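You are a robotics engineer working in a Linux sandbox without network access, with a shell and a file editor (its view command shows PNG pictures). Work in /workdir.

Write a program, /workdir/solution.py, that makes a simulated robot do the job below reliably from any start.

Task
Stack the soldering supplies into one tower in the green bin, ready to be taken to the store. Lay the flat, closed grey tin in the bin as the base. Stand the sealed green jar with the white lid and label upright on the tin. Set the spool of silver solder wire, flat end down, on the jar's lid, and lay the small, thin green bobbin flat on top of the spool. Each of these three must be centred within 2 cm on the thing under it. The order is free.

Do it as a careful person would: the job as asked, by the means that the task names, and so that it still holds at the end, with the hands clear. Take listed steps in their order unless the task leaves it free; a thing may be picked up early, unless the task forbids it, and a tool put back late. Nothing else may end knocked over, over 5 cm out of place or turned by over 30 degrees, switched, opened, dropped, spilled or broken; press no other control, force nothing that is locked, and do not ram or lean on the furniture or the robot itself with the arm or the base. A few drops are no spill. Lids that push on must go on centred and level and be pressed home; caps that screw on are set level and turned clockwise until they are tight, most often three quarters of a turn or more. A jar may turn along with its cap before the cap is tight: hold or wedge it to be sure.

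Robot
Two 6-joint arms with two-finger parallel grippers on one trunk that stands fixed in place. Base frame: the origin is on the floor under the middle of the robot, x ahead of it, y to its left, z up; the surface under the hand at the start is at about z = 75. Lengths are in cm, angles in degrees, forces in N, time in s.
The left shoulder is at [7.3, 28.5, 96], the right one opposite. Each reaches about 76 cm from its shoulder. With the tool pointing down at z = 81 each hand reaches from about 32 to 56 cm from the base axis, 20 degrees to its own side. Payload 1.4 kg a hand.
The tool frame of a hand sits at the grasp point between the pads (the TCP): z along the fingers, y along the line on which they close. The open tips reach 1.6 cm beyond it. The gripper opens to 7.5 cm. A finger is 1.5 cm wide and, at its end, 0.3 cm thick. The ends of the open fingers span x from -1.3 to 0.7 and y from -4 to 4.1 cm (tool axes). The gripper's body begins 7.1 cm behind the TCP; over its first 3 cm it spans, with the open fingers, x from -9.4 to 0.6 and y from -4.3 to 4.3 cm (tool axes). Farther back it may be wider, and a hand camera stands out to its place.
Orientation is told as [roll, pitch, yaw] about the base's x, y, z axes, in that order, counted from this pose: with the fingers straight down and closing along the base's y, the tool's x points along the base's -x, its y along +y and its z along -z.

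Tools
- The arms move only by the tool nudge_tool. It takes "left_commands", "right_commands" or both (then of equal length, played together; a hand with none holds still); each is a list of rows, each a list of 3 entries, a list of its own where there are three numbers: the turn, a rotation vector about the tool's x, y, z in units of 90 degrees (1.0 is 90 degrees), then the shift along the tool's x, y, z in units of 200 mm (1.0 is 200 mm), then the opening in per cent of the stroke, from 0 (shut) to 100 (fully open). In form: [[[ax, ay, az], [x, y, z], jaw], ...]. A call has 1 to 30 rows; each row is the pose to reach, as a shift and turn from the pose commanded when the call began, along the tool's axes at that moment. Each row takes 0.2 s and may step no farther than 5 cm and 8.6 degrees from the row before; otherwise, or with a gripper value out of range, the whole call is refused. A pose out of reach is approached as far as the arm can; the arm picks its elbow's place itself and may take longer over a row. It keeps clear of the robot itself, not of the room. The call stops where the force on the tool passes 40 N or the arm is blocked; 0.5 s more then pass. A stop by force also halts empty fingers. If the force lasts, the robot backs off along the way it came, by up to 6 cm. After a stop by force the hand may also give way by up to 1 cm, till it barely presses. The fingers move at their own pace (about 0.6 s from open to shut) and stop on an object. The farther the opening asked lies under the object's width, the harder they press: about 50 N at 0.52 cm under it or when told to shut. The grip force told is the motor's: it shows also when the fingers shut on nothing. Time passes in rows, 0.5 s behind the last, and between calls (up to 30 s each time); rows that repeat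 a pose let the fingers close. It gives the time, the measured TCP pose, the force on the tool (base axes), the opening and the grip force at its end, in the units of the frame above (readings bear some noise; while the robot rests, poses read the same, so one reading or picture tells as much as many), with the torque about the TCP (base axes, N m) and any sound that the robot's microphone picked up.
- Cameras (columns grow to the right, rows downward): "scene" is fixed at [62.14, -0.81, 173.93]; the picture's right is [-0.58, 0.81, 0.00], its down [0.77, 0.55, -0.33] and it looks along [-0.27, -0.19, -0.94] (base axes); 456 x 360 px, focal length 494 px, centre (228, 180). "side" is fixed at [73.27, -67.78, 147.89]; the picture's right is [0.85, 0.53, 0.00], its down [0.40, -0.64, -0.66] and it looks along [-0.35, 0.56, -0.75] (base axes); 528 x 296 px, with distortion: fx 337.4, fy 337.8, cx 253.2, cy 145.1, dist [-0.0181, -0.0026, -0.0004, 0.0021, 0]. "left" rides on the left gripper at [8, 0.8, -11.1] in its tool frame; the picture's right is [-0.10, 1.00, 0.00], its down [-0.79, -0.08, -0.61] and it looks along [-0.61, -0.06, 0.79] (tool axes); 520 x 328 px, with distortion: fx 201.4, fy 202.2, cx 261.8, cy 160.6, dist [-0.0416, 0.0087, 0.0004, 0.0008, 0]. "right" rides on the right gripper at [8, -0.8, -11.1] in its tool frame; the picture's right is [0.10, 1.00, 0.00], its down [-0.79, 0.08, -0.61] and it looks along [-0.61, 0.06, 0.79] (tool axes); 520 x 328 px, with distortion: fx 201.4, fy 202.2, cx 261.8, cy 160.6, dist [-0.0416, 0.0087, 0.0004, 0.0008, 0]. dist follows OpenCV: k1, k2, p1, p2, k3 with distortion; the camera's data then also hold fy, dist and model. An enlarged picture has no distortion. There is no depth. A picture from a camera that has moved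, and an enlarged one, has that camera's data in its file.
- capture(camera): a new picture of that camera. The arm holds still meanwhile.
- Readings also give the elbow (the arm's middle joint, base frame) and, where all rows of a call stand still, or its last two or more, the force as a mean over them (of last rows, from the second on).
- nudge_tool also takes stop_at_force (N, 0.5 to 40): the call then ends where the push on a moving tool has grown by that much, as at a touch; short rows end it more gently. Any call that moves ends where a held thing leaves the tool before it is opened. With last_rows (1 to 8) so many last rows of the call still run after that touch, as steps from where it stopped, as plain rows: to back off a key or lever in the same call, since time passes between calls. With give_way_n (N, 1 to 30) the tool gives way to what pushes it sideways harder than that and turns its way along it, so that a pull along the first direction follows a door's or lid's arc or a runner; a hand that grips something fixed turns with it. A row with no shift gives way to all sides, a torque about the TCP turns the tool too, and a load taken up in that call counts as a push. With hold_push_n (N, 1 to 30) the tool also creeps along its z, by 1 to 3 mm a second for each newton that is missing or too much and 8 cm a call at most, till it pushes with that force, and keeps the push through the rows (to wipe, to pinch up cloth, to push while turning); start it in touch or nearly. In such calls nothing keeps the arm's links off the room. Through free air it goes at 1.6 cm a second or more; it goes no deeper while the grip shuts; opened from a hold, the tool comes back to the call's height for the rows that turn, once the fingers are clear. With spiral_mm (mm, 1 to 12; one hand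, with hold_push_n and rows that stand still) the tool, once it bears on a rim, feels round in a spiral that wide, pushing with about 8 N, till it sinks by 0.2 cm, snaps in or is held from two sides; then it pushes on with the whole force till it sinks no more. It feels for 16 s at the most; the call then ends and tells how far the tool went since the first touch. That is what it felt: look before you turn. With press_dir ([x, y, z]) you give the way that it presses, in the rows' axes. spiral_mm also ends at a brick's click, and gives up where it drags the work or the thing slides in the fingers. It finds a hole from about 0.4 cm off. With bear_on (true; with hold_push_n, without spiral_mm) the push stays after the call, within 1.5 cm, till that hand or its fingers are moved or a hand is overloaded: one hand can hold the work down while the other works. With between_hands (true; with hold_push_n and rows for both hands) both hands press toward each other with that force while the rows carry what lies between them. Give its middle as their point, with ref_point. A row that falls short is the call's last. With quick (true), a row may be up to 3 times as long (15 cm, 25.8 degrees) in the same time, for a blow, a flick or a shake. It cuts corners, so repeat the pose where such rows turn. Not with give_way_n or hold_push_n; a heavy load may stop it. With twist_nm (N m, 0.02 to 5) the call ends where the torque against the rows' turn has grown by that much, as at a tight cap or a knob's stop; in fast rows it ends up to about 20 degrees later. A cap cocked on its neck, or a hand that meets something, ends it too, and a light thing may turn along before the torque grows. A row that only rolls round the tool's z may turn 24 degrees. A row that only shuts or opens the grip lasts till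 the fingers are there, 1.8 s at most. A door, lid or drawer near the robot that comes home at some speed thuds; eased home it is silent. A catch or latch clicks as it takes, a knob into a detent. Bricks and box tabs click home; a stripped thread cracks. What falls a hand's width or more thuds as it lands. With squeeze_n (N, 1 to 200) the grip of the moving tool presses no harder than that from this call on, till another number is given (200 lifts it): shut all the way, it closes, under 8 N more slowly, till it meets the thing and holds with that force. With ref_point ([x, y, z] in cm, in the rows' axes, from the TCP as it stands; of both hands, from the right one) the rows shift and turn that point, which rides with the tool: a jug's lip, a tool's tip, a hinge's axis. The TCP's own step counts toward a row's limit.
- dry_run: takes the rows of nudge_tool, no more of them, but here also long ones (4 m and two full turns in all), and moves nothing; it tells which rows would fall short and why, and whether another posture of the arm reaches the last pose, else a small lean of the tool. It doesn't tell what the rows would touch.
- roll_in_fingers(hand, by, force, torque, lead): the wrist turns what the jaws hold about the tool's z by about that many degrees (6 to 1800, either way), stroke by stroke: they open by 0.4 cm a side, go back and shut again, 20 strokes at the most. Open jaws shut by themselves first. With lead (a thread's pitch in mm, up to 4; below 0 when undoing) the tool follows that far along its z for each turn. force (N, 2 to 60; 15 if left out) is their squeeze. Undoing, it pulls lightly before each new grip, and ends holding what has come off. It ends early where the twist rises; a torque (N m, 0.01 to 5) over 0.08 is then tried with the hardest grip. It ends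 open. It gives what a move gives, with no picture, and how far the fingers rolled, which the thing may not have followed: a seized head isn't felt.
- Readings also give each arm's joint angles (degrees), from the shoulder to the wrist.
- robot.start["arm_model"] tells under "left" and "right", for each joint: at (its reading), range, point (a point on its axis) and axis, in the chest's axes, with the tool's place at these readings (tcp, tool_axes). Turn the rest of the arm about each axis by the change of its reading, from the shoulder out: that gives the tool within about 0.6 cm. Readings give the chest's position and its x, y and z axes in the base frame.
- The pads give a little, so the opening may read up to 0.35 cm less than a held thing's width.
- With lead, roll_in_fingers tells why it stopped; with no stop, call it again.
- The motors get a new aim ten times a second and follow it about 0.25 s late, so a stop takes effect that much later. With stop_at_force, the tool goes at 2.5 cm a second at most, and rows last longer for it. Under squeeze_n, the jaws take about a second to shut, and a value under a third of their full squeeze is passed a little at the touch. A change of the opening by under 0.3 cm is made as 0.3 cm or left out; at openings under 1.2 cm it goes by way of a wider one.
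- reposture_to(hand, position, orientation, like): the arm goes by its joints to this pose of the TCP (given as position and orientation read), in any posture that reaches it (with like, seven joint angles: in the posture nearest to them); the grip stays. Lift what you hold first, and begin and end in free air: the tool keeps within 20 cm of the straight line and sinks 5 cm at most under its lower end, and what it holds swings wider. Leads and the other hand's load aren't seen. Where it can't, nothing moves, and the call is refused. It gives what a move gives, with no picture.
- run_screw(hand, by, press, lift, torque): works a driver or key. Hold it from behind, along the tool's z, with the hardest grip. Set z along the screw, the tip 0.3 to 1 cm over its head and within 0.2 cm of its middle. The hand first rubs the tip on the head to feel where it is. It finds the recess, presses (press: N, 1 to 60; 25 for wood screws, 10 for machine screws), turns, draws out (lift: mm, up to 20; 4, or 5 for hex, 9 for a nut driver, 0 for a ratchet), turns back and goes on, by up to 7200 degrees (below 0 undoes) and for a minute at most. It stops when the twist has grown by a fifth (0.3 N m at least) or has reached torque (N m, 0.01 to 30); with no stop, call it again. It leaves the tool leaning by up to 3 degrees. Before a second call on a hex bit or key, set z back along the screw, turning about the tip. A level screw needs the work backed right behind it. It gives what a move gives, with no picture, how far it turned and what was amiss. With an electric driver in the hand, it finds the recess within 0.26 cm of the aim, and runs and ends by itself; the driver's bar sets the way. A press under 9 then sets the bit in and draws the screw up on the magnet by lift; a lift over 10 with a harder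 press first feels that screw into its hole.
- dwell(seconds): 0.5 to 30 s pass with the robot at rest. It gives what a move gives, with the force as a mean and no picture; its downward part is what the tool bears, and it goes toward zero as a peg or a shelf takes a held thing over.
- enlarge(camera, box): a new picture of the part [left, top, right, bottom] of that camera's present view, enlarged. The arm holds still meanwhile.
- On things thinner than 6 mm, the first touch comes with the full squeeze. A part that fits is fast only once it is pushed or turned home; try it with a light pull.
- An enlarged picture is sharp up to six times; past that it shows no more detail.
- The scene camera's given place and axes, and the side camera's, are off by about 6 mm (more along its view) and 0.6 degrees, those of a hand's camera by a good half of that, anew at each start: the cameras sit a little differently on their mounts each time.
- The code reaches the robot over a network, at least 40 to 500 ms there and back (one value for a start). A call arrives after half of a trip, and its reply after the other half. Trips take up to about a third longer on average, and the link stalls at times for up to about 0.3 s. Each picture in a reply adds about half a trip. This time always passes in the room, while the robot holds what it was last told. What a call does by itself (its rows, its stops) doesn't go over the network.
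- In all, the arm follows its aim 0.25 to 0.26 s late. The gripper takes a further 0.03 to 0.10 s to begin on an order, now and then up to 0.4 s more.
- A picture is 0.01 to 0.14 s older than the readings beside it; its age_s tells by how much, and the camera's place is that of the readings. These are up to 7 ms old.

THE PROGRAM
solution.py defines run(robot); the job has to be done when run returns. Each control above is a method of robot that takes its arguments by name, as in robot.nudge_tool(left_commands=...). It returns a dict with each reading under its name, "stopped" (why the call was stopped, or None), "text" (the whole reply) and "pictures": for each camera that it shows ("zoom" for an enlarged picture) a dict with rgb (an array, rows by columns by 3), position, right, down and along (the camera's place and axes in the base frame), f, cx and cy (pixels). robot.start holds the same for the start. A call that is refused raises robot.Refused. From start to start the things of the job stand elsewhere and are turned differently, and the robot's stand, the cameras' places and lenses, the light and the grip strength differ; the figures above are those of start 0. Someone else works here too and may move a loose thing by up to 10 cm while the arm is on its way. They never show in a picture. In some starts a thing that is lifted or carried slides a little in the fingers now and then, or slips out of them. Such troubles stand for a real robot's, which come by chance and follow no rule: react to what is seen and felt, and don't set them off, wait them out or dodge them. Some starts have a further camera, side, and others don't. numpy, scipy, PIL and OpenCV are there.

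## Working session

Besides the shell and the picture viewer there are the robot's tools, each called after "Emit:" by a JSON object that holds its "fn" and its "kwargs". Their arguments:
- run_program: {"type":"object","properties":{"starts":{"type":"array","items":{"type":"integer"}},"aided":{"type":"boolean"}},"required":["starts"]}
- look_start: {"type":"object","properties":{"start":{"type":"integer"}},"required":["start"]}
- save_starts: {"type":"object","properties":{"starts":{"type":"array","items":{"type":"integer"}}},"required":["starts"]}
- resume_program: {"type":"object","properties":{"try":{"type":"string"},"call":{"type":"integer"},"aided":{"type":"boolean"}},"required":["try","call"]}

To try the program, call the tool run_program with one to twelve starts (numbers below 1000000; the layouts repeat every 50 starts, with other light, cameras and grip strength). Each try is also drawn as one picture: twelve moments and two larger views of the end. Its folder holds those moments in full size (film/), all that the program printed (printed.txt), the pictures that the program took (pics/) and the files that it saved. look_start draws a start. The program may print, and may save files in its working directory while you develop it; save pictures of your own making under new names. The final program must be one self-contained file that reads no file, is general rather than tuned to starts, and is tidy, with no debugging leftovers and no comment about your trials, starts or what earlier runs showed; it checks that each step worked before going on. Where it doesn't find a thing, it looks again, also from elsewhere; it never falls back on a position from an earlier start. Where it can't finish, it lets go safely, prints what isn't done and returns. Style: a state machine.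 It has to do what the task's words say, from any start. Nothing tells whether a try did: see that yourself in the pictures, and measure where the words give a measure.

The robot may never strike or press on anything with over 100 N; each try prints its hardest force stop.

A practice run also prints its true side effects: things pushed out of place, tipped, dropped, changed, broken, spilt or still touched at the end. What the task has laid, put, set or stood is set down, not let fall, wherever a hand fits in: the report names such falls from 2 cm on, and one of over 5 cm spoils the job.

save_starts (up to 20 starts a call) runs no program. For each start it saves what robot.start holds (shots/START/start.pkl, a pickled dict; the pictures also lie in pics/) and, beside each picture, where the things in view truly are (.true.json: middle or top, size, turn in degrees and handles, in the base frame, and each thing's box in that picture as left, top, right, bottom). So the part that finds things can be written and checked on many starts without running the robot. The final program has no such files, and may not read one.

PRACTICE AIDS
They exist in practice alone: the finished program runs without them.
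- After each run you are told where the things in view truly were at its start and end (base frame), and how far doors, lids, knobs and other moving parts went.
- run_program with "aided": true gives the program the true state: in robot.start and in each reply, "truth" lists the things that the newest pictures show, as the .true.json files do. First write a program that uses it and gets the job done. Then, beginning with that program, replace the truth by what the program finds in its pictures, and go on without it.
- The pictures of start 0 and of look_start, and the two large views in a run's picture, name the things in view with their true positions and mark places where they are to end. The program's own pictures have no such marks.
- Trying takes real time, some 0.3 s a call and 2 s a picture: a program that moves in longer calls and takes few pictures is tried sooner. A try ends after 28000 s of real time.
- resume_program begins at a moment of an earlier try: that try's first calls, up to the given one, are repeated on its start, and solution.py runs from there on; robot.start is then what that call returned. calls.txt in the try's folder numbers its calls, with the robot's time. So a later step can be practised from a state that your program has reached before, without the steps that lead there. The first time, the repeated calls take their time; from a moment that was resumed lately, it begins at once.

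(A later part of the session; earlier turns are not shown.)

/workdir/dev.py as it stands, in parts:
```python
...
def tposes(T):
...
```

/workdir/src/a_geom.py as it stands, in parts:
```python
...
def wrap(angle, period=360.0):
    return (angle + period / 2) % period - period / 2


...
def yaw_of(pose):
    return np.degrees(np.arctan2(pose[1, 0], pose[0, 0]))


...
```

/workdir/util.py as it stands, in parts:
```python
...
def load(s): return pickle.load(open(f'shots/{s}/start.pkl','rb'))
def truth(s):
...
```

```bash
cd /workdir && cat src/d_arm.py src/e_plan.py
```

```text
# ---------------------------------------------------------------------------
# The arms: kinematics and outer shape
# ---------------------------------------------------------------------------

STROKE = 7.5
SHOULDER_OFFSET, UPPER_ARM, FOREARM, FOREARM_BEND = 2.0, 26.4, 25.22, 13.76
WRIST_LINK, WRIST_IN_TOOL = 7.4, np.array([-4.4, 0.0, -16.63])
LONGEST_STRETCH = 50.7
FINGER_TIP = np.array([[0.65, 1.6], [-0.45, 1.55]])  # its two corners: tool x, z

# Spheres that stand for a finger: tool x, distance outside its pad, tool z, radius.
FINGER_SPHERES = np.array([
    [0.45, 0.15, 1.4, 0.2], [-0.35, 0.15, 1.35, 0.2], [0.35, 0.2, 0.6, 0.3], [-1.0, 0.2, 0.6, 0.3],
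    [0.3, 0.3, -0.3, 0.4], [-1.8, 0.3, -0.3, 0.4], [0.2, 0.4, -1.3, 0.5], [-1.2, 0.4, -1.3, 0.5],
    [-2.6, 0.4, -1.3, 0.5], [0.0, 0.6, -2.4, 0.75], [-1.7, 0.6, -2.4, 0.7], [-3.3, 0.6, -2.4, 0.7],
    [-0.2, 0.9, -3.7, 1.05], [-2.4, 0.9, -3.7, 1.0], [-4.6, 0.9, -3.7, 1.0], [-0.4, 1.2, -5.4, 1.4],
    [-3.0, 1.2, -5.4, 1.3], [-5.5, 1.2, -5.4, 1.3], [-7.9, 1.2, -5.6, 1.3]])
# Spheres for the gripper's body and the camera on its stalk (left hand): tool x, y, z, radius.
PALM_SPHERES = np.vstack([
    grid([-8.2, -5.7, -3.1, -0.6], [-3.1, 0, 3.1], [-8.4], [1.7]), grid([-2.4, -0.4], [-2, 0, 2], [-6.5], [1.0]),
    grid([-4.4], [0], [-12, -15, -18], [3.2]), grid([0.5, 2, 3.5, 5, 6.5], [0.6], [-12.2], [0.9]),
    [[-8.0, 0, -11, 2.0], [8.7, 0.85, -12.0, 1.8]]])
# Spheres for the wrist's motors: outward, sideways, along the link from the wrist's middle, radius.
WRIST_SPHERES = np.vstack([grid([5.7, 8.6], [-1.3, 1.3], [-1.4, 1.4], [2.1]),
                           [[3.0, 0, -4.5, 2.6], [0, 0, -7.4, 4.2]]])


def tip_depth(lean):
    """How far the fingertips reach below the TCP."""
    lean = np.radians(np.asarray(lean))[..., None]
    return (FINGER_TIP[:, 0] * np.sin(lean) + FINGER_TIP[:, 1] * np.cos(lean)).max(-1)


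def dot(a, b):
    return (a * b).sum(-1)


class Posture:
    """The joints of an arm for a stack of tool poses."""

    def __init__(self, base, poses):
        self.poses = poses
        x, z = poses[:, :3, 0], poses[:, :3, 2]
        self.wrist = carry(poses, WRIST_IN_TOOL[None])[:, 0]
        out = unit((self.wrist - base) * [1, 1, 0])
        self.hinge = np.cross(UP, out)
        self.link = unit(z - dot(z, self.hinge)[:, None] * self.hinge)
        self.knuckle = np.cross(self.link, self.hinge)
        self.cuff = self.wrist - WRIST_LINK * self.link
        self.base, self.shoulder = base, base + SHOULDER_OFFSET * out
        span = self.cuff - self.shoulder
        self.stretch = np.linalg.norm(span, axis=1)

        def corner(a, b, opposite):
            return np.degrees(np.arccos(np.clip((a * a + b * b - opposite ** 2) / (2 * a * b), -1, 1)))

        def pitch(v):
            return np.degrees(np.arctan2(dot(v, out), v[:, 2]))

        lift = pitch(span) - corner(UPPER_ARM, self.stretch, FOREARM)
        bend = 180 - corner(UPPER_ARM, FOREARM, self.stretch) + FOREARM_BEND
        nod = wrap(pitch(self.link) - lift - bend)
        swing = np.degrees(np.arcsin(np.clip(dot(z, self.hinge), -1, 1)))
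        self.roll = np.degrees(np.arctan2(dot(np.cross(x, -self.knuckle), z), dot(x, -self.knuckle)))
        lift_rad = np.radians(lift)[:, None]
        self.elbow = self.shoulder + UPPER_ARM * (np.sin(lift_rad) * out + np.cos(lift_rad) * UP)
        self.spare_angle = np.min([lift + 40, 118 - lift, 170 - bend, 88 - abs(nod), 80 - abs(swing),
                                   118 - abs(self.roll)], axis=0)

    @property
    def spare(self):
        """How far inside its reach the arm is (about cm; below zero it cannot get there)."""
        return np.minimum(LONGEST_STRETCH - self.stretch, (self.spare_angle - 3) / 4)

    def spheres(self, side, opening):
        """Centres (poses x spheres x 3) and radii; the fingers' spheres come first."""
        finger = FINGER_SPHERES + [0, opening / 2, 0, 0]
        hand = np.vstack([finger, finger * [1, -1, 1, 1], PALM_SPHERES * [1, side, 1, 1]])
        wrist = carry(frame(self.knuckle, self.hinge, self.link, self.wrist), WRIST_SPHERES[:, :3])
        part = np.linspace(0, 0.8, 5)[:, None]
        links = [a[:, None] + part * (b - a)[:, None] for a, b in ((self.elbow, self.cuff), (self.elbow, self.shoulder))]
        centres = np.concatenate([carry(self.poses, hand[:, :3]), wrist, links[0], links[1][:, 1:4]], axis=1)
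        return centres, np.r_[hand[:, 3], WRIST_SPHERES[:, 3], 7.0, 7.0, 6.2, 5.4, 4.6, 4.5, 4.5, 4.5]

    def jacobian(self):
        """Shift and turn of the first tool pose for a turn of each joint."""
        tcp = self.poses[0, :3, 3]
        axes = np.array([UP, self.hinge[0], self.hinge[0], self.hinge[0], self.knuckle[0], self.poses[0, :3, 2]])
        points = np.array([self.base, self.shoulder[0], self.elbow[0], self.cuff[0], self.wrist[0], self.wrist[0]])
        return np.hstack([np.cross(axes, tcp - points), axes]).T


# ---------------------------------------------------------------------------
# Planning
# ---------------------------------------------------------------------------

SHELF_SETBACK, SHELF_HEIGHTS, BENCH_DEPTH = 40.3, (101.8, 105.3), 68.0
LEANS = np.array([-10, 0, 8, 15, 20, 25, 30, 34, 38, 41, 44, 47])
BIN_PLAY = 3.6  # the bin may stay this far from where it stood


class Furniture:
    """The shelf over the back of the bench, the wall behind it, and the robot's own platform and mast."""

    def __init__(self, front):
        self.front = front
        self.solids = [Box([front + SHELF_SETBACK, -150, SHELF_HEIGHTS[0]], [200, 150, SHELF_HEIGHTS[1]]),
                       Box([front + SHELF_SETBACK + 7, -150, SHELF_HEIGHTS[1]], [200, 150, 120]),
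                       Box([front + BENCH_DEPTH, -150, 0], [200, 150, 150]),
                       Box([-9, -44.5, 78], [15.5, 44.5, 86.5]), Box([-10, -5, 80], [1, 5, 170])]


@dataclasses.dataclass
class Move:
    """One hand takes a thing at a spot and leaves it at another; `target` is the thing's pose there."""

    cost: float
    hand: object
    shape: Shape
    take: np.ndarray
    leave: np.ndarray
    target: np.ndarray
    onto_tower: bool = False


def cheapest(moves):
    return min((move for move in moves if move and np.isfinite(move.cost)), key=lambda move: move.cost, default=None)


def raised(spots, lift):
    return spots + np.array([0, 0, lift, 0, 0])


def opening_for(shape):
    return min(STROKE, shape.width + (2.2 if shape is BIN else 1.8))


def tower_z(level):
    return BENCH_Z + BIN.floor + sum(shape.height for shape in TOWER[:level])


def lift_over(shape, foot_z):
    """How far a hand must rise from a thing to be clear of it, and to bring it over the bin's rim."""
    over_rim = BENCH_Z + BIN.height + 1.5 - foot_z if foot_z > BENCH_Z + 0.2 else 0.0
    return max(shape.height - shape.tip + 0.8, over_rim)


def gap_to(body, centres, radii):
    """Least distance from each row of spheres to a body (no more than 6 cm is told)."""
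    offsets = centres - body.place
    near = (offsets[..., 2] - radii < body.shape.height + 8.5) & (
        np.hypot(offsets[..., 0], offsets[..., 1]) - radii < body.shape.radius + 6)
    points = offsets[near] @ body.pose[:3, :3]
    gaps = np.full(near.shape, 20.0)
    gaps[near] = np.min([solid.distance(points) for solid in body.shape.solids], axis=0)
    return np.minimum((gaps - radii).min(-1), 6.0)


class Layout:
    """The bench as it is, or as it would be, and what the hands can do in it."""

    def __init__(self, hands, furniture, things):
        self.hands, self.furniture, self.things = hands, furniture, things

    def without(self, *shapes):
        return Layout(self.hands, self.furniture, {s: b for s, b in self.things.items() if s not in shapes})

    def moved(self, shapes, shift):
        changed = {s: Body(s, shifted(self.things[s].pose, shift)) for s in shapes}
        return Layout(self.hands, self.furniture, self.things | changed)

    def room_round(self, shape, poses):
        """Distance from a thing at each pose to the nearest other thing."""
        centres = carry(poses, shape.spheres[:, :3])
        gaps = [gap_to(body, centres, shape.spheres[:, 3]) for body in self.without(shape).things.values()]
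        return np.min([np.full(len(poses), 6.0)] + gaps, axis=0)

    def slack(self, hand, poses, opening, touching=()):
        """What each tool pose has to spare (cm) in reach and in distance from everything about."""
        slack = 1.5 * Posture(hand.base, poses).spare
        within = slack > -1
        if not within.any():
            return slack
        centres, radii = Posture(hand.base, poses[within]).spheres(hand.side, opening)
        rest = slice(2 * len(FINGER_SPHERES), None)
        radii[rest] += 0.4
        gaps = [slack[within], 2 * (centres[:, rest, 2] - radii[rest] - BENCH_Z).min(1)]
        gaps += [(solid.distance(centres[:, rest]) - radii[rest]).min(1) - 0.3 for solid in self.furniture.solids]
        for shape, body in self.things.items():
            part = rest if shape in touching else slice(None)
            gaps.append(gap_to(body, centres[:, part], radii[part]) + (0.6 if shape in touching else -0.15))
        slack[within] = np.min(gaps, axis=0)
        return slack

    # -- grips ----------------------------------------------------------------

    def strain(self, hand, spots, shifts, opening, touching):
        """The cost of using each spot and the given shifts from it; endless where one is not possible."""
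        slack = np.full(len(spots), 9.0)
        for shift in shifts:
            alive = slack > 0
            poses = shifted(tool_pose(spots), shift)[alive]
            slack[alive] = np.minimum(slack[alive], self.slack(hand, poses, opening, touching))
        roll = Posture(hand.base, tool_pose(spots)).roll
        cost = ((spots[:, 4] - 20) / 22) ** 2 + (roll / 65) ** 2 + 1.5 * np.maximum(2.0 - slack, 0) ** 2
        return np.where(slack > 0, cost, np.inf)

    def grips(self, hand, shape, poses, turns=np.arange(-105, 106, 15)):
        """For each pose of a thing and each way to hold it (lean, offset): the best spot's cost, and that spot."""
        places = poses[:, :3, 3]
        if shape is TIN:
            ways, yaws = grid(LEANS, [0, 1.7, 3.4]), yaw_of(np.moveaxis(poses, 0, -1))[:, None] + [0, 180]
        else:
            ways, yaws = grid(LEANS, [0]), hand.bearing(places)[:, None] + np.asarray(turns)
        lean, offset = ways[:, 0, None], ways[:, 1, None]
        ahead = offset + (0.3 if shape.tip > 1 else 0.1 + 0.85 * np.sin(np.radians(lean)))
        spots = np.zeros((len(poses), len(ways), yaws.shape[1], 5))
        spots[..., 3], spots[..., 4] = wrap(yaws)[:, None], lean
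        spots[..., :3] = places[:, None, None] - ahead[..., None] * heading(spots[..., 3])
        spots[..., 2] += shape.tip + tip_depth(lean)
        lift = lift_over(shape, places[0, 2])
        shifts = [part * lift * UP for part in ((0, 1, 0.5) if lift > 3 else (0, 1))]
        cost = self.without(shape).strain(hand, spots.reshape(-1, 5), shifts, opening_for(shape), self.under(places[0]))
        cost = cost.reshape(spots.shape[:3]) + (offset / 3) ** 2
        best = cost.argmin(2)[..., None, None]
        return cost.min(2), np.take_along_axis(spots, best, 2)[:, :, 0]

    def under(self, place):
        return [s for s, b in self.things.items()
                if s in TOWER and b.place[2] + s.height < place[2] + 0.5 and np.hypot(*(b.place - place)[:2]) < 3]

    def transfer(self, shape, targets, extra=0.0, **options):
        """The best way to take a thing from where it is to one of the targets, each of which has an extra cost."""
        moves = []
        for hand in self.hands:
            take_cost, take = self.grips(hand, shape, self.things[shape].pose[None])
            if np.isfinite(take_cost).any() and len(targets):
                leave_cost, leave = self.grips(hand, shape, targets, **options)
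                cost = take_cost + leave_cost + np.reshape(extra, (-1, 1))
                i, way = np.unravel_index(cost.argmin(), cost.shape)
                moves.append(Move(cost[i, way], hand, shape, take[0, way], leave[i, way], targets[i]))
        return cheapest(moves)

    # -- the tower's site -----------------------------------------------------

    def building_cost(self, places, level):
        """The cost of setting down everything from a level up, for a tower at each place."""
        bare = self.without(*TOWER)
        total = np.zeros(len(places))
        for level in range(level, len(TOWER)):
            poses = upright(np.column_stack([places[:, :2], np.full(len(places), tower_z(level))]))
            total += np.min([bare.grips(hand, TOWER[level], poses, [-30, 0, 30])[0].min(1) for hand in self.hands], 0)
        return total

    def targets(self, level):
        """Poses at which the thing of a level may be left, and what each costs for the rest of the tower."""
        if level:
            return upright([*self.things[TOWER[level - 1]].place[:2], tower_z(level)])[None], np.zeros(1)
        offsets, yaws = grid([-3.4, -1.7, 0], [-2.2, 0, 2.2], [BIN.floor]), np.arange(-60.0, 61, 10)
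        poses = upright(offsets[:, None], yaws)
        corners = carry(poses, grid([-5, 5], [-2.75, 2.75], [0]))
        room = (BIN.inner - abs(corners[..., :2])).min((2, 3))
        later = self.building_cost(carry(self.things[BIN].pose, offsets), 1) + 0.05 * dot(offsets, offsets)
        cost = later[:, None] + 2.5 * np.maximum(1.8 - room, 0) ** 2
        usable = (room > 0.7) & np.isfinite(cost)
        return self.things[BIN].pose @ poses[usable], cost[usable]

    def site_cost(self, level):
        """The cost of building the rest of the tower in the bin where that stands."""
        targets, later = self.targets(level)
        if level or not len(targets):
            return min(self.building_cost(targets[:, :3, 3], level) if level else [np.inf])
        bare = self.without(*TOWER)
        return min((bare.grips(hand, TIN, targets)[0].min(1) + later).min() for hand in self.hands)

    def bin_shift(self, level, home):
        """Where to slide the bin so that the tower is within easy reach; None if it is well where it is."""
        best_cost, best = self.site_cost(level) - (10 if level else 5), None
        here = self.things[BIN].place
        for pull, aside in [(3.2, 0), (2.8, 1.5), (2.8, -1.5), *grid([6, 9, 12, 15], [0, 3, -3])]:
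            shift = np.array([-pull, aside, 0.0])
            cost = 0.25 * np.linalg.norm(shift) + (5 if np.linalg.norm(here + shift - home) > BIN_PLAY else 0)
            if cost >= best_cost or here[0] - pull - 12 < self.furniture.front:
                continue
            if self.without(*TOWER).slide(shift, 0):
                cost += 1.5 * len(self.in_bins_way(shift, level))
                cost += self.moved([BIN] + TOWER[:level], shift).site_cost(level)
                if cost < best_cost:
                    best_cost, best = cost, shift
        return best

    def in_bins_way(self, shift, level):
        track = np.array([shifted(self.things[BIN].pose, part * shift) for part in (0.25, 0.5, 0.75, 1)])
        centres = carry(track, BIN.spheres[:, :3])
        return [s for s in TOWER[level:] if s in self.things and not self.in_bin(self.things[s].place)
                and gap_to(self.things[s], centres, BIN.spheres[:, 3]).min() < 1.0]

    def in_bin(self, place):
        return BIN in self.things and (abs(local(self.things[BIN].pose, place)[:2]) < BIN.inner).all()

    def slide(self, shift, level):
        """The best way to slide the bin by one of its walls."""
        pose = self.things[BIN].pose
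        x, y, turn, lean = grid([-7.8, -6.5, -4, 0, 4, 6.5, 7.8], [-7.5, 7.5], [0, 180], np.arange(0, 61, 4)).T
        spots = np.column_stack([carry(pose, np.column_stack([x, y, BIN.tip + tip_depth(lean)])),
                                 wrap(yaw_of(pose) + turn), lean])
        after = self.moved([BIN] + TOWER[:level], shift)
        lift, moves = lift_over(BIN, BENCH_Z) * UP, []
        for hand in self.hands:
            cost = self.strain(hand, spots, [0 * UP, lift], opening_for(BIN), [BIN])
            cost += after.strain(hand, spots, [shift, shift + lift], opening_for(BIN), [BIN])
            cost += self.without(BIN, *TOWER[:level]).strain(hand, spots, [shift / 2], opening_for(BIN), [])
            fingers, radii = Posture(hand.base, tool_pose(spots)).spheres(hand.side, opening_for(BIN))
            cost[gap_to(self.things[BIN], fingers, radii) < 0.5] = np.inf
            i = cost.argmin()
            moves.append(Move(cost[i], hand, BIN, spots[i], spots[i] + [*shift, 0, 0], shifted(pose, shift)))
        return cheapest(moves)

    # -- moves that only prepare another --------------------------------------

    def relay(self, shape, keep_free=()):
        """The best way to put a thing on a free part of the bench from which it can go onto the tower."""
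        front, here = self.furniture.front, self.things[shape].place
        places = grid(np.arange(max(front + shape.radius + 3, 28), 58, 4), np.arange(-36, 37, 4), [BENCH_Z])
        site = keep_free[-1] if len(keep_free) else self.things[BIN].place
        for middle in [self.things[BIN].place, *keep_free]:
            places = places[(abs(places - middle)[:, :2] > [shape.radius + 14, shape.radius + 11]).any(1)]
        builder = min(self.hands, key=lambda hand: np.linalg.norm(site - hand.base))
        turns = [-50, -25, 0, 25, 50] if shape is TIN else [0]
        poses = upright(places[:, None], builder.bearing(places)[:, None] + turns).reshape(-1, 4, 4)
        room, places = self.room_round(shape, poses), poses[:, :3, 3]
        way, reach = np.linalg.norm(places - here, axis=1), np.hypot(*(places - builder.base).T[:2])
        cost = 0.08 * way + 0.3 * (6 - room) ** 2 + 0.3 * np.maximum(abs(reach - 46) - 10, 0)
        cost[(room < 2) | (way < 3)] = np.inf
        some = [i for i in np.argsort(cost)[:40 * len(turns)] if np.isfinite(cost[i])]
        if not some:
            return None
        onward = self.grips(builder, shape, poses[some], [-30, 0, 30])[0].reshape(len(some), len(LEANS), -1).min(2)
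        onward = np.minimum(onward[:, (LEANS >= 20) & (LEANS <= 41)], 8).mean(1)
        return self.transfer(shape, poses[some], cost[some] + onward, turns=[-40, 0, 40])

    def drag(self, shape):
        """The best way to draw a flat thing nearer with the shut fingertips on its top."""
        body, moves = self.things[shape], []
        marks = carry(body.pose, grid([-3.4, -1.7, 0, 1.7, 3.4] if shape is TIN else [0], [0], [shape.height]))
        room_now = self.room_round(shape, body.pose[None])[0]
        for hand, (aside, length) in itertools.product(self.hands, grid([0, -25, 25, -50, 50], [9, 5])):
            bearing = hand.bearing(body.place)
            shift = -length * heading(bearing + aside)
            track = np.array([shifted(body.pose, part * shift) for part in (0.35, 0.7, 1)])
            room = self.room_round(shape, track).min()
            if room < min(1.0, room_now) or track[-1, 0, 3] < self.furniture.front + 8:
                continue
            i, turn, lean = grid(range(len(marks)), [-20, 0, 20], np.arange(20, 57, 3)).T
            tips = marks[i.astype(int)] - 0.8 * heading(bearing) - 0.8 * heading(bearing + turn)
            spots = np.column_stack([tips + tip_depth(lean)[:, None] * UP, bearing + turn, lean])
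            cost = self.strain(hand, spots, [0 * UP, 1.2 * UP, shift / 2, shift], 0.0, [shape])
            cost += 0.4 * (tips - body.place) @ heading(bearing) - 0.3 * abs(i - len(marks) // 2)
            cost += (aside / 35) ** 2 - 0.4 * length + 0.5 * max(3 - room, 0) ** 2
            k = cost.argmin()
            moves.append(Move(cost[k], hand, shape, spots[k], spots[k] + [*shift, 0, 0], track[-1]))
        return cheapest(moves)

    # -- ways through the air -------------------------------------------------

    def flight_slack(self, hand, spots):
        """Slack at each spot with the load and the other arm counted in, and the height of the lowest part."""
        poses = tool_pose(spots)
        layout = self.without(hand.load)
        slack = layout.slack(hand, poses, hand.opening)
        centres, radii = Posture(hand.base, poses).spheres(hand.side, hand.opening)
        lowest = (centres[..., 2] - radii).min(1)
        if hand.load:
            load = carry(poses @ hand.grip, hand.load.spheres[:, :3])
            slack = np.minimum(slack, layout.room_round(hand.load, poses @ hand.grip))
            lowest = np.minimum(lowest, (load[..., 2] - hand.load.spheres[:, 3]).min(1))
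        other = next(h for h in self.hands if h is not hand)
        parts, sizes = other.spheres()
        big, bigger = radii > 1.35, sizes > 1.35
        apart = cdist(centres[:, big].reshape(-1, 3), parts[bigger]) - sizes[bigger]
        apart = (apart.min(1).reshape(len(spots), -1) - radii[big]).min(1) - 2.5
        return np.min([slack, apart, lowest - BENCH_Z], axis=0), lowest

    def route(self, hand, goal):
        """Spots that lead a hand to a goal, well clear of everything and, where it can be, above it; or None."""
        start = spot_of(hand.pose)
        weights = np.array([1, 1, 1, 0.15, 0.3])
        nodes = [start, goal]
        for end in (start, goal):
            away = [np.r_[-heading(yaw), 0, 0] for yaw in (end[3], hand.bearing(end[:3]))]
            nodes += [raised(end, lift) + back * away[int(i)] for lift, back, i in grid([0, 3, 6, 9, 13], [5, 11], [0, 1])]
            nodes += [raised(end, lift) for lift in (2, 4, 6, 9, 12, 15)]
        random = np.random.default_rng(0)
        between = start + random.uniform(0, 1, (160, 1)) * (goal - start)
        between += random.normal(0, 1, between.shape) * [7, 7, 0, 20, 8] - [3, 0, 0, 0, 0]
        between[:, 2] = random.uniform(83, 97, len(between))
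        nodes = np.vstack([nodes, between])
        slack, _ = self.flight_slack(hand, nodes)
        start_slack, goal_slack = slack[:2]
        nodes = nodes[(slack > 0.3) | (np.arange(len(nodes)) < 2)][:110]
        length = cdist(nodes * weights, nodes * weights) + 1e-3

        def toll(slack, lowest):
            return 1 + 0.8 * np.maximum(3 - slack, 0) ** 2 + 0.5 * np.clip(BENCH_Z + 8 - lowest, 0, 3)

        def true_cost(i, j):
            spots = np.linspace(nodes[i], nodes[j], int(length[i, j] / 0.8) + 2)
            slack, lowest = self.flight_slack(hand, spots)
            from_start, from_goal = cdist(nodes[:2] * weights, spots * weights)
            least = np.minimum(start_slack + 0.15 * from_start, goal_slack + 0.15 * from_goal) - 0.5
            return np.inf if (slack < np.minimum(least, 0.3)).any() else 3 + length[i, j] * toll(slack, lowest).mean()

        node_toll = np.minimum(toll(*self.flight_slack(hand, nodes)), 4)
        cost = 3 + length * (0.8 + 0.25 * (node_toll[:, None] + node_toll))
        checked = np.zeros(cost.shape, bool)
        for _ in range(700):
            total, before = dijkstra(cost, indices=1, return_predecessors=True)
            if not np.isfinite(total[0]):
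                break
            path = [0]
            while path[-1] != 1:
                path.append(before[path[-1]])
            fresh = [(i, j) for i, j in zip(path, path[1:]) if not checked[i, j]]
            if not fresh:
                return nodes[path[1:]]
            for i, j in fresh:
                cost[i, j] = cost[j, i] = true_cost(i, j)
                checked[i, j] = checked[j, i] = True
            cost[~checked] *= 1.003
        return None

    def vantage(self, hand, spot):
        """A spot above and, if need be, behind another from which its hand can look at that place."""
        lift = BENCH_Z + JAR.height + 1.6 - (spot[2] - tip_depth(spot[4]))
        lift, back, lean = grid(max(lift, 4) + np.array([-3, 0, 2, 4]), [1, 4, 7, 10, 14, 18], [0, -8, -16, 8]).T
        spots = spot + np.column_stack([lift[:, None] * UP - back[:, None] * heading(hand.bearing(spot[:3])),
                                        0 * lean, lean])
        slack, lowest = self.flight_slack(hand, spots)
        cost = 0.3 * back + 0.2 * lift + 0.15 * abs(lean) + np.maximum(3 - slack, 0) ** 2
        return spots[(cost + 1.2 * np.maximum(BENCH_Z + JAR.height + 1.5 - lowest, 0)).argmin()]

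    def next_move(self, level, home):
        """What to do next toward setting down the thing of a level, and whether that is a drag."""
        shape = TOWER[level]
        loose = [s for s in TOWER[level:] if s in self.things]
        shift = self.bin_shift(level, home)
        if shift is not None:
            blockers = self.in_bins_way(shift, level)
            move = None if blockers else self.slide(shift, level)
            blockers = blockers or [s for s in loose if self.without(s).slide(shift, level)]
            move = move or cheapest(self.relay(s, [self.things[BIN].place + shift]) for s in blockers)
            if move:
                return move, False
        targets, later = self.targets(level)
        later = later - min(later, default=0)
        direct = self.transfer(shape, targets, later)
        if direct:
            direct.onto_tower = True
            if direct.cost < 9:
                return direct, False
        limit = direct.cost - 5 if direct else np.inf
        helps = [self.relay(shape)]
        for other in loose[1:]:
            freed = self.without(other).transfer(shape, targets, later) or self.without(other).relay(shape)
            if freed and freed.cost < min(limit, helps[0].cost - 5 if helps[0] else np.inf):
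                helps.append(self.relay(other, [self.things[shape].place, self.things[BIN].place]))
        move = cheapest(helps)
        if move and move.cost < limit:
            return move, False
        return (direct, False) if direct else (self.drag(shape) if shape.tip < 1 else None, True)
```

```bash
cd /workdir && cat src/x_probe.py src/x_exp2.py dev.py util.py t_plan.py
```

```text
import pickle
np.set_printoptions(precision=2,suppress=True,linewidth=170)
DOWN=np.diag([-1.,1,-1])
class H:
    def __init__(s,robot,n):
        s.robot=robot;s.n=n;s.read(robot.start);s.cmd=s.pose.copy();s.jaw=100
    def read(s,r):
        s.r=r;s.pose=np.eye(4);s.pose[:3,:3]=Rotation.from_euler('xyz',r[s.n+'_orientation'],degrees=True).as_matrix()@DOWN;s.pose[:3,3]=r[s.n+'_position']
    def go(s,T,step=3,tag='',**k):
        d,a=gap_between(s.cmd,T);n=int(max(d/step,a/7))+1
        P=[blend(s.cmd,T,(i+1)/n) for i in range(n)]
        for j in range(0,n,30):
            rows=[]
            for p in P[j:j+30]:
                D=inverse(s.cmd)@p
                rows.append([(Rotation.from_matrix(D[:3,:3]).as_rotvec(degrees=True)/90).tolist(),(D[:3,3]/20).tolist(),s.jaw])
            s.read(s.robot.nudge_tool(**{s.n+'_commands':rows},**k));s.cmd=p
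        r=s.r
        print(tag,'t',r['t'],'cmd',spot_of(T),'err',s.pose[:3,3]-T[:3,3],turn_between(T,s.pose),'F',r[s.n+'_wrist_force'],'w',r[s.n+'_width'],r[s.n+'_finger_force'],r['stopped'])
LOG=[]
def snap(robot,h,cam=None,box=None):
    cam=cam or h.n
    r=robot.capture(camera=cam) if box is None else robot.enlarge(camera=cam,box=box)
    p=list(r['pictures'].values())[0]
    LOG.append(dict(cam=cam,pic=p,pose=h.pose,hand=h.n,q=h.r[h.n+'_joint angles'],w=h.r[h.n+'_width'],truth=r.get('truth')))
def zoom(robot,h,cam,X,rad):
    p=robot.start['pictures'][cam];d=X-p['position'];z=d@p['along']
    u,v,r=p['cx']+p['f']*(d@p['right'])/z,p['cy']+p['f']*(d@p['down'])/z,p['f']*rad/z
    H_,W=p['rgb'].shape[:2]
    snap(robot,h,cam,[int(max(0,u-r)),int(max(0,v-r)),int(min(W,u+r)),int(min(H_,v+r))])
def run(robot):
    R=H(robot,'right');L=H(robot,'left')
    L.go(tool_pose([30,38,96,10,10]))
    R.go(tool_pose([36,-42,88,0,0]))
    for j in (100,66,33,0,100):
        R.jaw=j;R.go(R.cmd);snap(robot,R)
    for yaw in (-90,-45,0,45,90):
        R.go(tool_pose([40,-28,84,yaw,0]))
        snap(robot,R)
        zoom(robot,R,'side',R.pose[:3,3]+[0,0,12],18)
        zoom(robot,R,'scene',R.pose[:3,3]+[0,0,12],18)
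    for s in ([52,-16,90,15,10],[52,-16,90,15,25],[52,-16,90,15,40],[52,-16,90,50,25],[52,-16,90,-25,25],[56,-16,88,15,35],[60,-16,86,15,45],[50,-16,92,15,25],[37,-17.8,87,20,0],[37,-17.8,87,20,20],[35,-4,86,40,10],[45.6,-32.2,84,0,20],[45.6,-32.2,80,0,20],[62,-35,84,-20,40],[63,-34,81,-30,42]):
        R.go(tool_pose(s));snap(robot,R)
    R.go(tool_pose([50,-42,82,-10,25]))
    for z in np.arange(79,74.9,-0.3): R.go(tool_pose([50,-42,z,-10,25]),tag='down')
    for z in np.arange(75.4,79,0.6): R.go(tool_pose([50,-42,z,-10,25]),tag='up')
    for x in (50.3,50.6,50.9,50.6,50.3,50): R.go(tool_pose([x,-42,79,-10,25]),tag='x')
    for y in (.3,.6,.9,.6,.3,0): R.go(tool_pose([50,-42+y,79,-10,25]),tag='y')
    R.go(tool_pose([50,-42,75,-10,25]),step=.4,stop_at_force=6,tag='touch');print(R.r['text'])
    for s in ([35,-4,86,-40,10],[45,-5,92,-40,25],[50,-10,90,-40,35]):
        L.go(tool_pose(s));snap(robot,L)
    pickle.dump(LOG,open('log.pkl','wb'))
import os; os.environ["OPENBLAS_NUM_THREADS"]="1"
import time
from util import *
np.set_printoptions(precision=2,suppress=True,linewidth=170)
exec(''.join(open(f).read() for f in sorted(glob.glob('/workdir/src/[a-w]_*.py'))))
NAMES={TIN:'desiccant tin',JAR:'cold paste jar',SPOOL:'solder spool',BOBBIN:'solder wick bobbin',BIN:'green pass bin'}
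def tposes(T):
    if isinstance(T,list): T={t['name']:t for t in T}
    out={}
    for s,n in NAMES.items():
        if s is BIN:
            t=T.get(n) or T.get(n+' 901')
            if t: out[s]=upright([*t.get('centre',t.get('top'))[:2],75],t['yaw']+90)
        elif n in T: out[s]=upright([*T[n]['centre'][:2],T[n]['foot_top_z'][0]],T[n]['yaw'])
    return out
def draw(view,rgb,bodies,k=2,text=''):
    im=cv2.resize(rgb[:,:,::-1],None,fx=k,fy=k,interpolation=cv2.INTER_CUBIC)
    m=cv2.resize(view.clear,None,fx=k,fy=k)<0.5; im[m]=im[m]*0.7+np.array([70,0,0])
    for b in bodies:
        e=view.visible_edges(b,bodies)
        if len(e):
            for p in view.project(e[:,:3]): cv2.circle(im,tuple((((p+.5)*k-.5)*16).astype(int)),16,(0,0,255),-1,cv2.LINE_AA,4)
    cv2.putText(im,text,(5,22),0,0.7,(255,0,255),2)
    return im
import pickle, json, glob, numpy as np
def load(s): return pickle.load(open(f'shots/{s}/start.pkl','rb'))
def truth(s):
    T={}
    for f in sorted(glob.glob(f'shots/{s}/pics/*.true.json')):
        for t in json.load(open(f))['things']:
            k=t['name']
            c=t.get('centre',t.get('top'))
            while k in T and T[k].get('centre',T[k].get('top'))!=c: k+='+'
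            T.setdefault(k,t)
    return T
import cv2
def proj(p,X):
    d=np.asarray(X,float)-p['position']; z=d@p['along']
    x=(d@p['right'])/z; y=(d@p['down'])/z
    if 'dist' in p:
        k1,k2,p1,p2,k3=p['dist']; r=x*x+y*y; g=1+k1*r+k2*r*r+k3*r**3
        x,y=x*g+2*p1*x*y+p2*(r+2*x*x), y*g+p1*(r+2*y*y)+2*p2*x*y
    return np.stack([np.where(z>0,p['cx']+p['f']*x,-1e4),p['cy']+p.get('fy',p['f'])*y],-1)
def ortho(p,z,x0=0,x1=110,y0=-80,y1=80,s=3):
    xs=np.arange(x1,x0,-1/s);ys=np.arange(y1,y0,-1/s)
    X,Y=np.meshgrid(xs,ys,indexing='ij')
    uv=proj(p,np.stack([X,Y,X*0+z],-1)).astype(np.float32)
    return cv2.remap(p['rgb'],uv[...,0]-.5,uv[...,1]-.5,cv2.INTER_LINEAR)[:,:,::-1].copy()
def tile(ims,n):
    h,w=ims[0].shape[:2]
    ims=[cv2.resize(i,(w,h)) for i in ims]
    while len(ims)%n: ims.append(np.zeros_like(ims[0]))
    return np.vstack([np.hstack(ims[i:i+n]) for i in range(0,len(ims),n)])
from dev import *
import sys
E=pickle.load(open('edge.pkl','rb'))
class FH:
    def __init__(s,n): s.name=n;s.side=1 if n=='left' else -1;s.base=np.array([6,30.*s.side,96]);s.load=None;s.opening=7.5
    def bearing(s,p): d=p-s.base;return np.degrees(np.arctan2(d[...,1],d[...,0]))
def layout(s):
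    P=tposes(truth(s));th={k:Body(k,p) for k,p in P.items()};th[TRAY]=Body(TRAY,upright(th[BIN].place+[-5,35,0],-83))
    return Layout([FH('left'),FH('right')],Furniture(round(E[s][0]/5)*5),th)
def sim(L):
    th=L.things;home=th[BIN].place.copy();level=0;out=[]
    for _ in range(12):
        if level==4:
            d=home-th[BIN].place
            if np.linalg.norm(d)>BIN_PLAY: m=L.slide(d*(1-1.5/np.linalg.norm(d)),4);out.append('back %s l%d c%.0f'%(m.hand.name[0],m.take[4],m.cost) if m else 'NOBACK')
            break
        m,drag=L.next_move(level,home)
        if not m: out.append('FAIL');break
        d=m.target[:3,3]-th[m.shape].place
        out.append('%s%s %s l%d c%.0f'%('DRAG ' if drag else '' if m.onto_tower else 'MV(%d,%d) '%(d[0],d[1]),m.shape.name[:3],m.hand.name[0],m.take[4],m.cost))
        if m.shape is BIN:
            for s in TOWER[:level]: th[s].pose=shifted(th[s].pose,d)
        th[m.shape].pose=m.target;level+=m.onto_tower
    return out
if __name__=='__main__':
  for s in map(int,sys.argv[1:]) if sys.argv[1:] else range(50):
    t=time.time();out=sim(layout(s));print(s,'%.0fs'%(time.time()-t),' | '.join(out),flush=True)
```

View /workdir/start0/pics/000_scene.png

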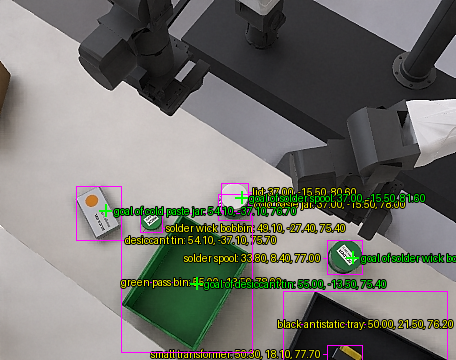

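View /workdir/runs/005_start4/film.png

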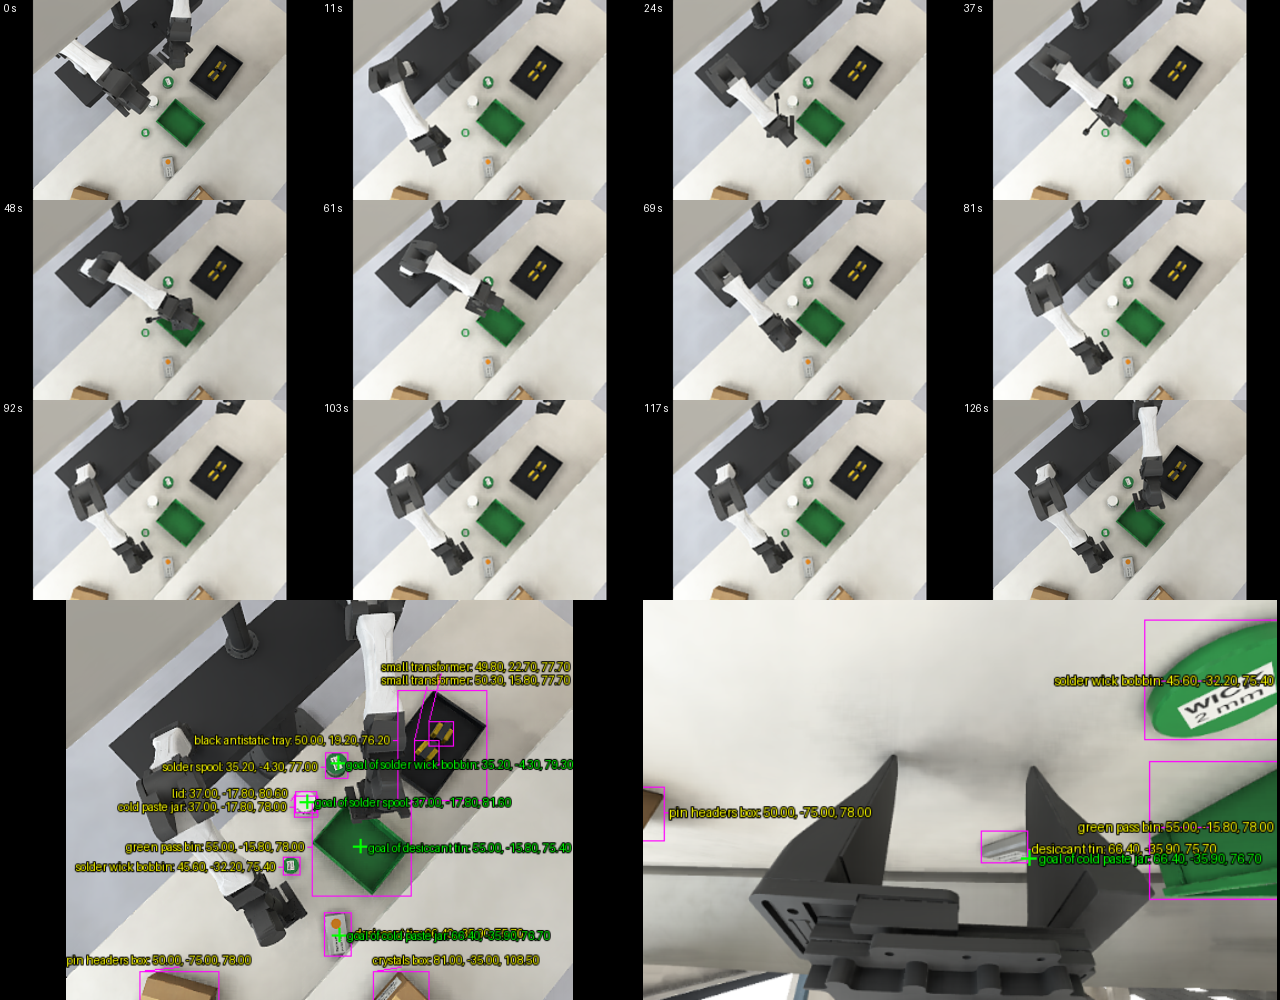

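```bash
cd /workdir && cat t_env.py t_fing.py t_fixed.py t_hand.py; python3 -c "
from dev import *
E=pickle.load(open('edge.pkl','rb'))
for s in range(50):
    P=tposes(truth(s)); print(s,'front',round(E[s][0]/5)*5,' '.join('%s(%.0f,%.0f%s)'%(k.name[:3],p[0,3],p[1,3],',%.0f'%wrap(yaw_of(p),180) if k in(TIN,BIN) else '') for k,p in P.items()))
"
```

```text
from dev import *
L=pickle.load(open('runs/005_start4/log.pkl','rb'));ims=[]
for l in [l for l in L if l['cam']=='side'][1:4]+[l for l in L if l['cam']=='scene'][3:4]:
    v=View(l['pic']);im=cv2.resize(l['pic']['rgb'][:,:,::-1],None,fx=1.5,fy=1.5)
    c,r=Posture(np.array([6,-30,96.]),l['pose'][None]).spheres(-1,7.5)
    for p,q in zip(c[0],r): cv2.circle(im,tuple((v.project(p[None])[0]*1.5).astype(int)),int(q*v.scale_at(p)*1.5),(0,255,255),1)
    w=im.shape[1]//2;ims.append(im[-444:,w-222:w+222])
for s,c,z in ((10,'scene',90),(20,'scene',90),(22,'scene',90),(7,'side',90)):
    im=ortho(load(s)['pictures'][c],z,-50,50,-50,50,4.44)
    for x in range(-20,30,10): r=int((50-x)*4.44); cv2.line(im,(0,r),(444,r),(0,0,255),1); cv2.putText(im,str(x),(0,r),0,0.4,(255,255,0))
    ims.append(im)
cv2.imwrite('pics/a.png',tile(ims,4))
for l in L[::9]:
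    p=Posture(np.array([6,-30 if l['hand']=='right' else 30,96.]),l['pose'][None]);print(l['q'],p.roll,p.spare_angle)
# bench edge per camera
E={}
for s in range(50):
    st=load(s);out=[]
    for c in ('scene','side','left','right'):
        v=View(st['pictures'][c]);xs=np.arange(4,40,.25);P=grid(xs,np.arange(-60,60,1.),[75]).reshape(len(xs),-1,3)
        a,b=v.project(P+[.6,0,0]),v.project(P-[.6,0,0])
        ok=v.sample(v.clear,a)*v.sample(v.clear,b)*v.sample(v.features['pale'],a)*v.sample(v.features['pale'],b)>.9
        d=(np.log(v.sample(v.rgb,a)+.05)-np.log(v.sample(v.rgb,b)+.05))
        sc=(ok*ramp(d[...,0]-d[...,2],.02,.07)).sum(1);sc=np.convolve(sc,np.ones(3)/3,'same');out+=[xs[sc.argmax()],sc.max()]
    T=truth(s);E[s]=out
    print(s,T['pin headers box']['centre'][0] if 'pin headers box' in T else '?',' '.join('%.1f(%d)'%(out[i],out[i+1]) for i in (0,2,4,6)),end=' | ' if s%2==0 else '\n')
pickle.dump(E,open('edge.pkl','wb'))
from dev import *
DOWN=np.diag([-1.,1,-1])
def rpose(r,n):
    T=np.eye(4);T[:3,:3]=Rotation.from_euler('xyz',r[n+'_orientation'],degrees=True).as_matrix()@DOWN;T[:3,3]=r[n+'_position'];return T
ims=[]
for h in ('left','right'):
    M=[];C=[]
    for s in range(50):
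        st=load(s);v=View(st['pictures'][h]);M.append((v.features['grey']<0.5)&(v.features['green']<.3));C.append(inverse(rpose(st,h))@v.pose)
    m=np.mean(M,0).astype(np.float32);v.pose=np.mean(C,0);print(v.pose[:3].round(3).tolist(),np.std(C,0)[:3,3])
    ims.append(cv2.resize(cv2.cvtColor((m*255).astype(np.uint8),cv2.COLOR_GRAY2BGR),None,fx=1.5,fy=1.5))
    for sg in (-1,1):
        o=[];i=[]
        zs=[1.4,1.0,0.5,0,-1,-2,-3,-4,-5,-6,-6.5,-7]
        for z in zs:
            ys=np.arange(9,3.6,-.01);val=v.sample(m,v.project(np.stack([ys*0+.65,sg*ys,ys*0+z],-1)));lv=(np.percentile(val,10)+1)/2;o.append(ys[np.argmax(val>lv)])
            xs=np.arange(-9,.7,.01);val=v.sample(m,v.project(np.stack([xs,xs*0+sg*3.75,xs*0+z],-1)));k=np.where(val<.55)[0];i.append(xs[k[-1]] if len(k) else np.nan)
        print(h,sg,'outer y',np.array(o),'\n   inner x',np.array(i))
L=pickle.load(open('runs/005_start4/log.pkl','rb'))
# stereo over openings
for sg in (-1,1):
  for phi in (32,34,37,40,44,48,52,56):
    U=[];W=[]
    for l in L[:3]:
        v=View(l['pic']);v.pose=inverse(l['pose'])@v.pose;d=np.array([-np.sin(np.radians(phi)),0,np.cos(np.radians(phi))])
        u=sg*np.arange(0,1.1,.0005)+.06;g=v.sample(v.rgb[:,:,1].copy(),v.project(v.eye+d+u[:,None]*[0,1,0]));gr=v.sample(v.features['green'],v.project(v.eye+d+u[:,None]*[0,1,0]))
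        k=(g<.6)&(gr<.4);a=np.argmax(k);b=a+np.argmin(k[a:]);U.append((u[a],u[b]));W.append(sg*l['w']/2)
    U=np.array(U);out=[]
    for j in (0,1):
        rho=np.polyfit(U[:,j],W,1)[0];out.append(v.eye+rho*(d+U[0,j]*np.array([0,1,0])))
    if sg<0: print(phi,out)
ims.append(cv2.resize(load(0)['pictures']['right']['rgb'][100:328,70:432,::-1],(780,492),interpolation=cv2.INTER_CUBIC))
ims.append(cv2.resize(load(5)['pictures']['side']['rgb'][0:200,160:477,::-1],(780,492),interpolation=cv2.INTER_CUBIC))
v=View(load(5)['pictures']['side']);T=rpose(load(5),'left');ims[-1]=(255*(ims[-1]/255)**.55).astype(np.uint8)
for p in v.project(carry(T,grid(np.arange(-16,11,2),[0],np.arange(-28,3,2)))): cv2.circle(ims[-1],tuple(((p+.5-[160,0])*492/200).astype(int)),1,(0,0,255),-1)
cv2.imwrite('pics/a.png',tile(ims,2))
from dev import *
import sys
t0=time.time();R={}
for s in range(50):
    st=load(s);P=tposes(truth(s))
    for c in ('scene','side'):
        v=View(st['pictures'][c])
        for sh in NAMES:
            for sc,pose in v.candidates(sh,75,(15,-55),(88,55),3):
                b=Body(sh,pose);v.fit([b],slack=0.8 if sh is BIN else 0.4)
                e=np.linalg.norm(b.place-P[sh][:3,3]); ye=wrap(yaw_of(b.pose)-yaw_of(P[sh]),sh.period or 1e-3)
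                R.setdefault(sh.name,[]).append((s,c=='side',sc,b.match,v.colour_match(b),b.shown,e,ye))
print(time.time()-t0)
pickle.dump(R,open('fixed.pkl','wb'))
for n,r in R.items():
    r=np.array(r);q=r[:,3]*r[:,4];ok=(r[:,6]<3.5)&(abs(r[:,7])<10)
    best={}
    for i,x in enumerate(r):
        k=(x[0],x[1])
        if k not in best or q[i]*x[2]**.5>q[best[k]]*r[best[k],2]**.5: best[k]=i
    I=np.array(list(best.values()));g=I[ok[I]];b=I[~ok[I]]
    print(n,'right',len(g),'wrong',len(b),'err',np.percentile(r[g,6],[50,90]),'yaw',np.percentile(abs(r[g,7]),[50,95]))
    print('  right: templ',np.percentile(r[g,2],[0,10,50]),'match',np.percentile(r[g,3],[0,10,50]),'col',np.percentile(r[g,4],[0,10,50]))
    w=np.where(r[:,6]>5)[0];w=np.union1d(w,b).astype(int);print(r[w[np.argsort(-q[w]*r[w,2]**.5)][:4]])
from dev import *
L=pickle.load(open('runs/005_start4/log.pkl','rb'));P=tposes(truth(4))
ims=[]
def one(pic,pose,P):
    v=View(pic);c0=v.pose.copy()
    B=[Body(s,p.copy(),(.03,.03,.01,.01,.01,.4)) for s,p in P.items()]
    v.clear[(v.features['grey']<0.42)&(v.features['green']<.3)]=0
    v.clear=cv2.erode(cv2.morphologyEx(v.clear,cv2.MORPH_CLOSE,np.ones((5,5))),np.ones((5,5)))
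    v.fit(B,slack=1.5,doubt=(.6,.6,.6,4,4,4),pivot=pose[:3,3])
    v.fit(B,slack=.4,doubt=(.6,.6,.6,4,4,4),pivot=pose[:3,3])
    T=v.pose@inverse(c0)@pose
    return v,B,T[:3,3]-pose[:3,3],turn_between(pose,T)
H=[l for l in L if l['cam'] in('right','left')]
for i,l in enumerate(H):
    if i in (1,2,3):continue
    v,B,d,w=one(l['pic'],l['pose'],P)
    print(i,l['cam'][0],spot_of(l['pose']).round(0),d,w,'tool',w@l['pose'][:3,:3],np.array([b.match for b in B]).round(1))
    if i in (10,18,19,22,24,25): ims.append(draw(v,l['pic']['rgb'],B,2,str(i))[:500,60:1000])
cv2.imwrite('pics/a.png',tile(ims,2))
0 front 25 tin(54,-37,66) jar(37,-16) spo(34,8) bob(49,-27) bin(55,-14,4)
1 front 25 tin(70,-13,42) jar(43,3) spo(35,20) bob(36,-15) bin(61,5,4)
2 front 25 tin(53,-36,89) jar(37,-12) spo(34,6) bob(32,-35) bin(55,-10,4)
3 front 25 tin(61,-21,44) jar(51,3) spo(47,15) bob(48,-7) bin(69,5,4)
4 front 25 tin(66,-36,-37) jar(37,-18) spo(35,-4) bob(46,-32) bin(55,-16,4)
5 front 25 tin(78,-21,-44) jar(54,3) spo(44,14) bob(46,-4) bin(72,5,4)
6 front 25 tin(54,2,42) jar(37,15) spo(43,33) bob(36,4) bin(55,17,4)
7 front 30 tin(52,-16,-89) jar(37,3) spo(37,17) bob(41,-13) bin(55,5,4)
8 front 20 tin(57,-10,42) jar(32,10) spo(27,29) bob(34,-7) bin(50,12,4)
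9 front 25 tin(50,-16,-3) jar(40,8) spo(36,19) bob(34,-10) bin(58,10,4)
10 front 25 tin(51,-25,-41) jar(37,-1) spo(36,10) bob(36,-20) bin(55,1,4)
11 front 20 tin(45,-3,31) jar(32,20) spo(33,35) bob(24,-4) bin(50,22,4)
12 front 20 tin(36,13,-54) jar(32,28) spo(24,37) bob(33,3) bin(50,30,4)
13 front 30 tin(61,-21,32) jar(52,-2) spo(51,7) bob(45,-13) bin(70,0,4)
14 front 25 tin(60,-9,-54) jar(37,15) spo(47,32) bob(45,-5) bin(55,17,4)
15 front 25 tin(45,-34,-61) jar(37,-12) spo(34,7) bob(28,-19) bin(55,-10,4)
16 front 30 tin(63,-17,10) jar(42,7) spo(37,29) bob(39,-3) bin(60,9,4)
17 front 25 tin(62,-5,83) jar(37,10) spo(35,27) bob(42,-10) bin(55,12,4)
18 front 20 tin(60,2,38) jar(32,20) spo(26,36) bob(37,-1) bin(50,22,4)
19 front 15 tin(66,-24,56) jar(46,3) spo(40,12) bob(49,-13) bin(64,5,4)
20 front 30 tin(49,-35,20) jar(42,-16) spo(33,-5) bob(39,-24) bin(60,-14,4)
21 front 30 tin(71,-28,22) jar(42,-10) spo(37,12) bob(39,-34) bin(60,-8,4)
22 front 25 tin(64,1,51) jar(37,17) spo(31,33) bob(45,-8) bin(55,19,4)
23 front 25 tin(56,-17,25) jar(37,-4) spo(41,13) bob(44,-26) bin(55,-2,4)
24 front 25 tin(60,-26,29) jar(37,-6) spo(38,7) bob(30,-31) bin(55,-4,4)
25 front 20 tin(54,-3,-61) jar(32,19) spo(39,35) bob(25,3) bin(50,21,4)
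26 front 25 tin(49,-12,-40) jar(37,15) spo(37,32) bob(37,-10) bin(55,17,4)
27 front 25 tin(49,-13,40) jar(37,8) spo(28,17) bob(32,-18) bin(55,10,4)
28 front 20 tin(56,-6,85) jar(32,17) spo(34,32) bob(40,3) bin(50,19,4)
29 front 25 tin(57,-19,26) jar(49,3) spo(50,20) bob(40,-14) bin(67,5,4)
30 front 25 tin(47,-13,58) jar(37,7) spo(28,14) bob(29,-8) bin(55,9,4)
31 front 25 tin(75,-14,-83) jar(48,3) spo(39,20) bob(42,-18) bin(66,5,4)
32 front 25 tin(48,1,61) jar(37,19) spo(29,38) bob(31,-2) bin(55,21,4)
33 front 25 tin(64,-25,-62) jar(51,-2) spo(44,20) bob(39,-12) bin(69,0,4)
34 front 30 tin(63,-8,71) jar(42,14) spo(35,25) bob(55,2) bin(60,16,4)
35 front 30 tin(71,-21,43) jar(59,-2) spo(60,14) bob(56,-19) bin(77,0,4)
36 front 20 tin(42,-2,72) jar(32,21) spo(29,34) bob(29,6) bin(50,23,4)
37 front 30 tin(67,-8,76) jar(60,8) spo(55,26) bob(51,-4) bin(78,10,4)
38 front 25 tin(55,4,55) jar(37,21) spo(29,39) bob(45,8) bin(55,23,4)
39 front 30 tin(57,-27,51) jar(42,-4) spo(36,7) bob(47,-28) bin(60,-2,4)
40 front 25 tin(50,-3,17) jar(37,20) spo(31,39) bob(28,14) bin(55,22,4)
41 front 30 tin(64,-12,41) jar(35,3) spo(46,19) bob(46,-17) bin(53,5,4)
42 front 30 tin(58,-29,-12) jar(42,-16) spo(40,-3) bob(46,-38) bin(60,-14,4)
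43 front 20 tin(31,-28,56) jar(24,-2) spo(23,12) bob(30,-18) bin(42,0,4)
44 front 25 tin(52,-7,37) jar(37,13) spo(35,34) bob(30,-9) bin(55,15,4)
45 front 20 tin(51,-4,67) jar(32,17) spo(29,36) bob(23,-6) bin(50,19,4)
46 front 25 tin(65,-34,-38) jar(37,-16) spo(31,6) bob(28,-28) bin(55,-14,4)
47 front 25 tin(53,-1,77) jar(37,22) spo(30,37) bob(30,4) bin(55,24,4)
48 front 30 tin(58,-21,-34) jar(42,8) spo(43,24) bob(46,-8) bin(60,10,4)
49 front 25 tin(51,-14,0) jar(37,13) spo(39,26) bob(42,-6) bin(55,15,4)
```

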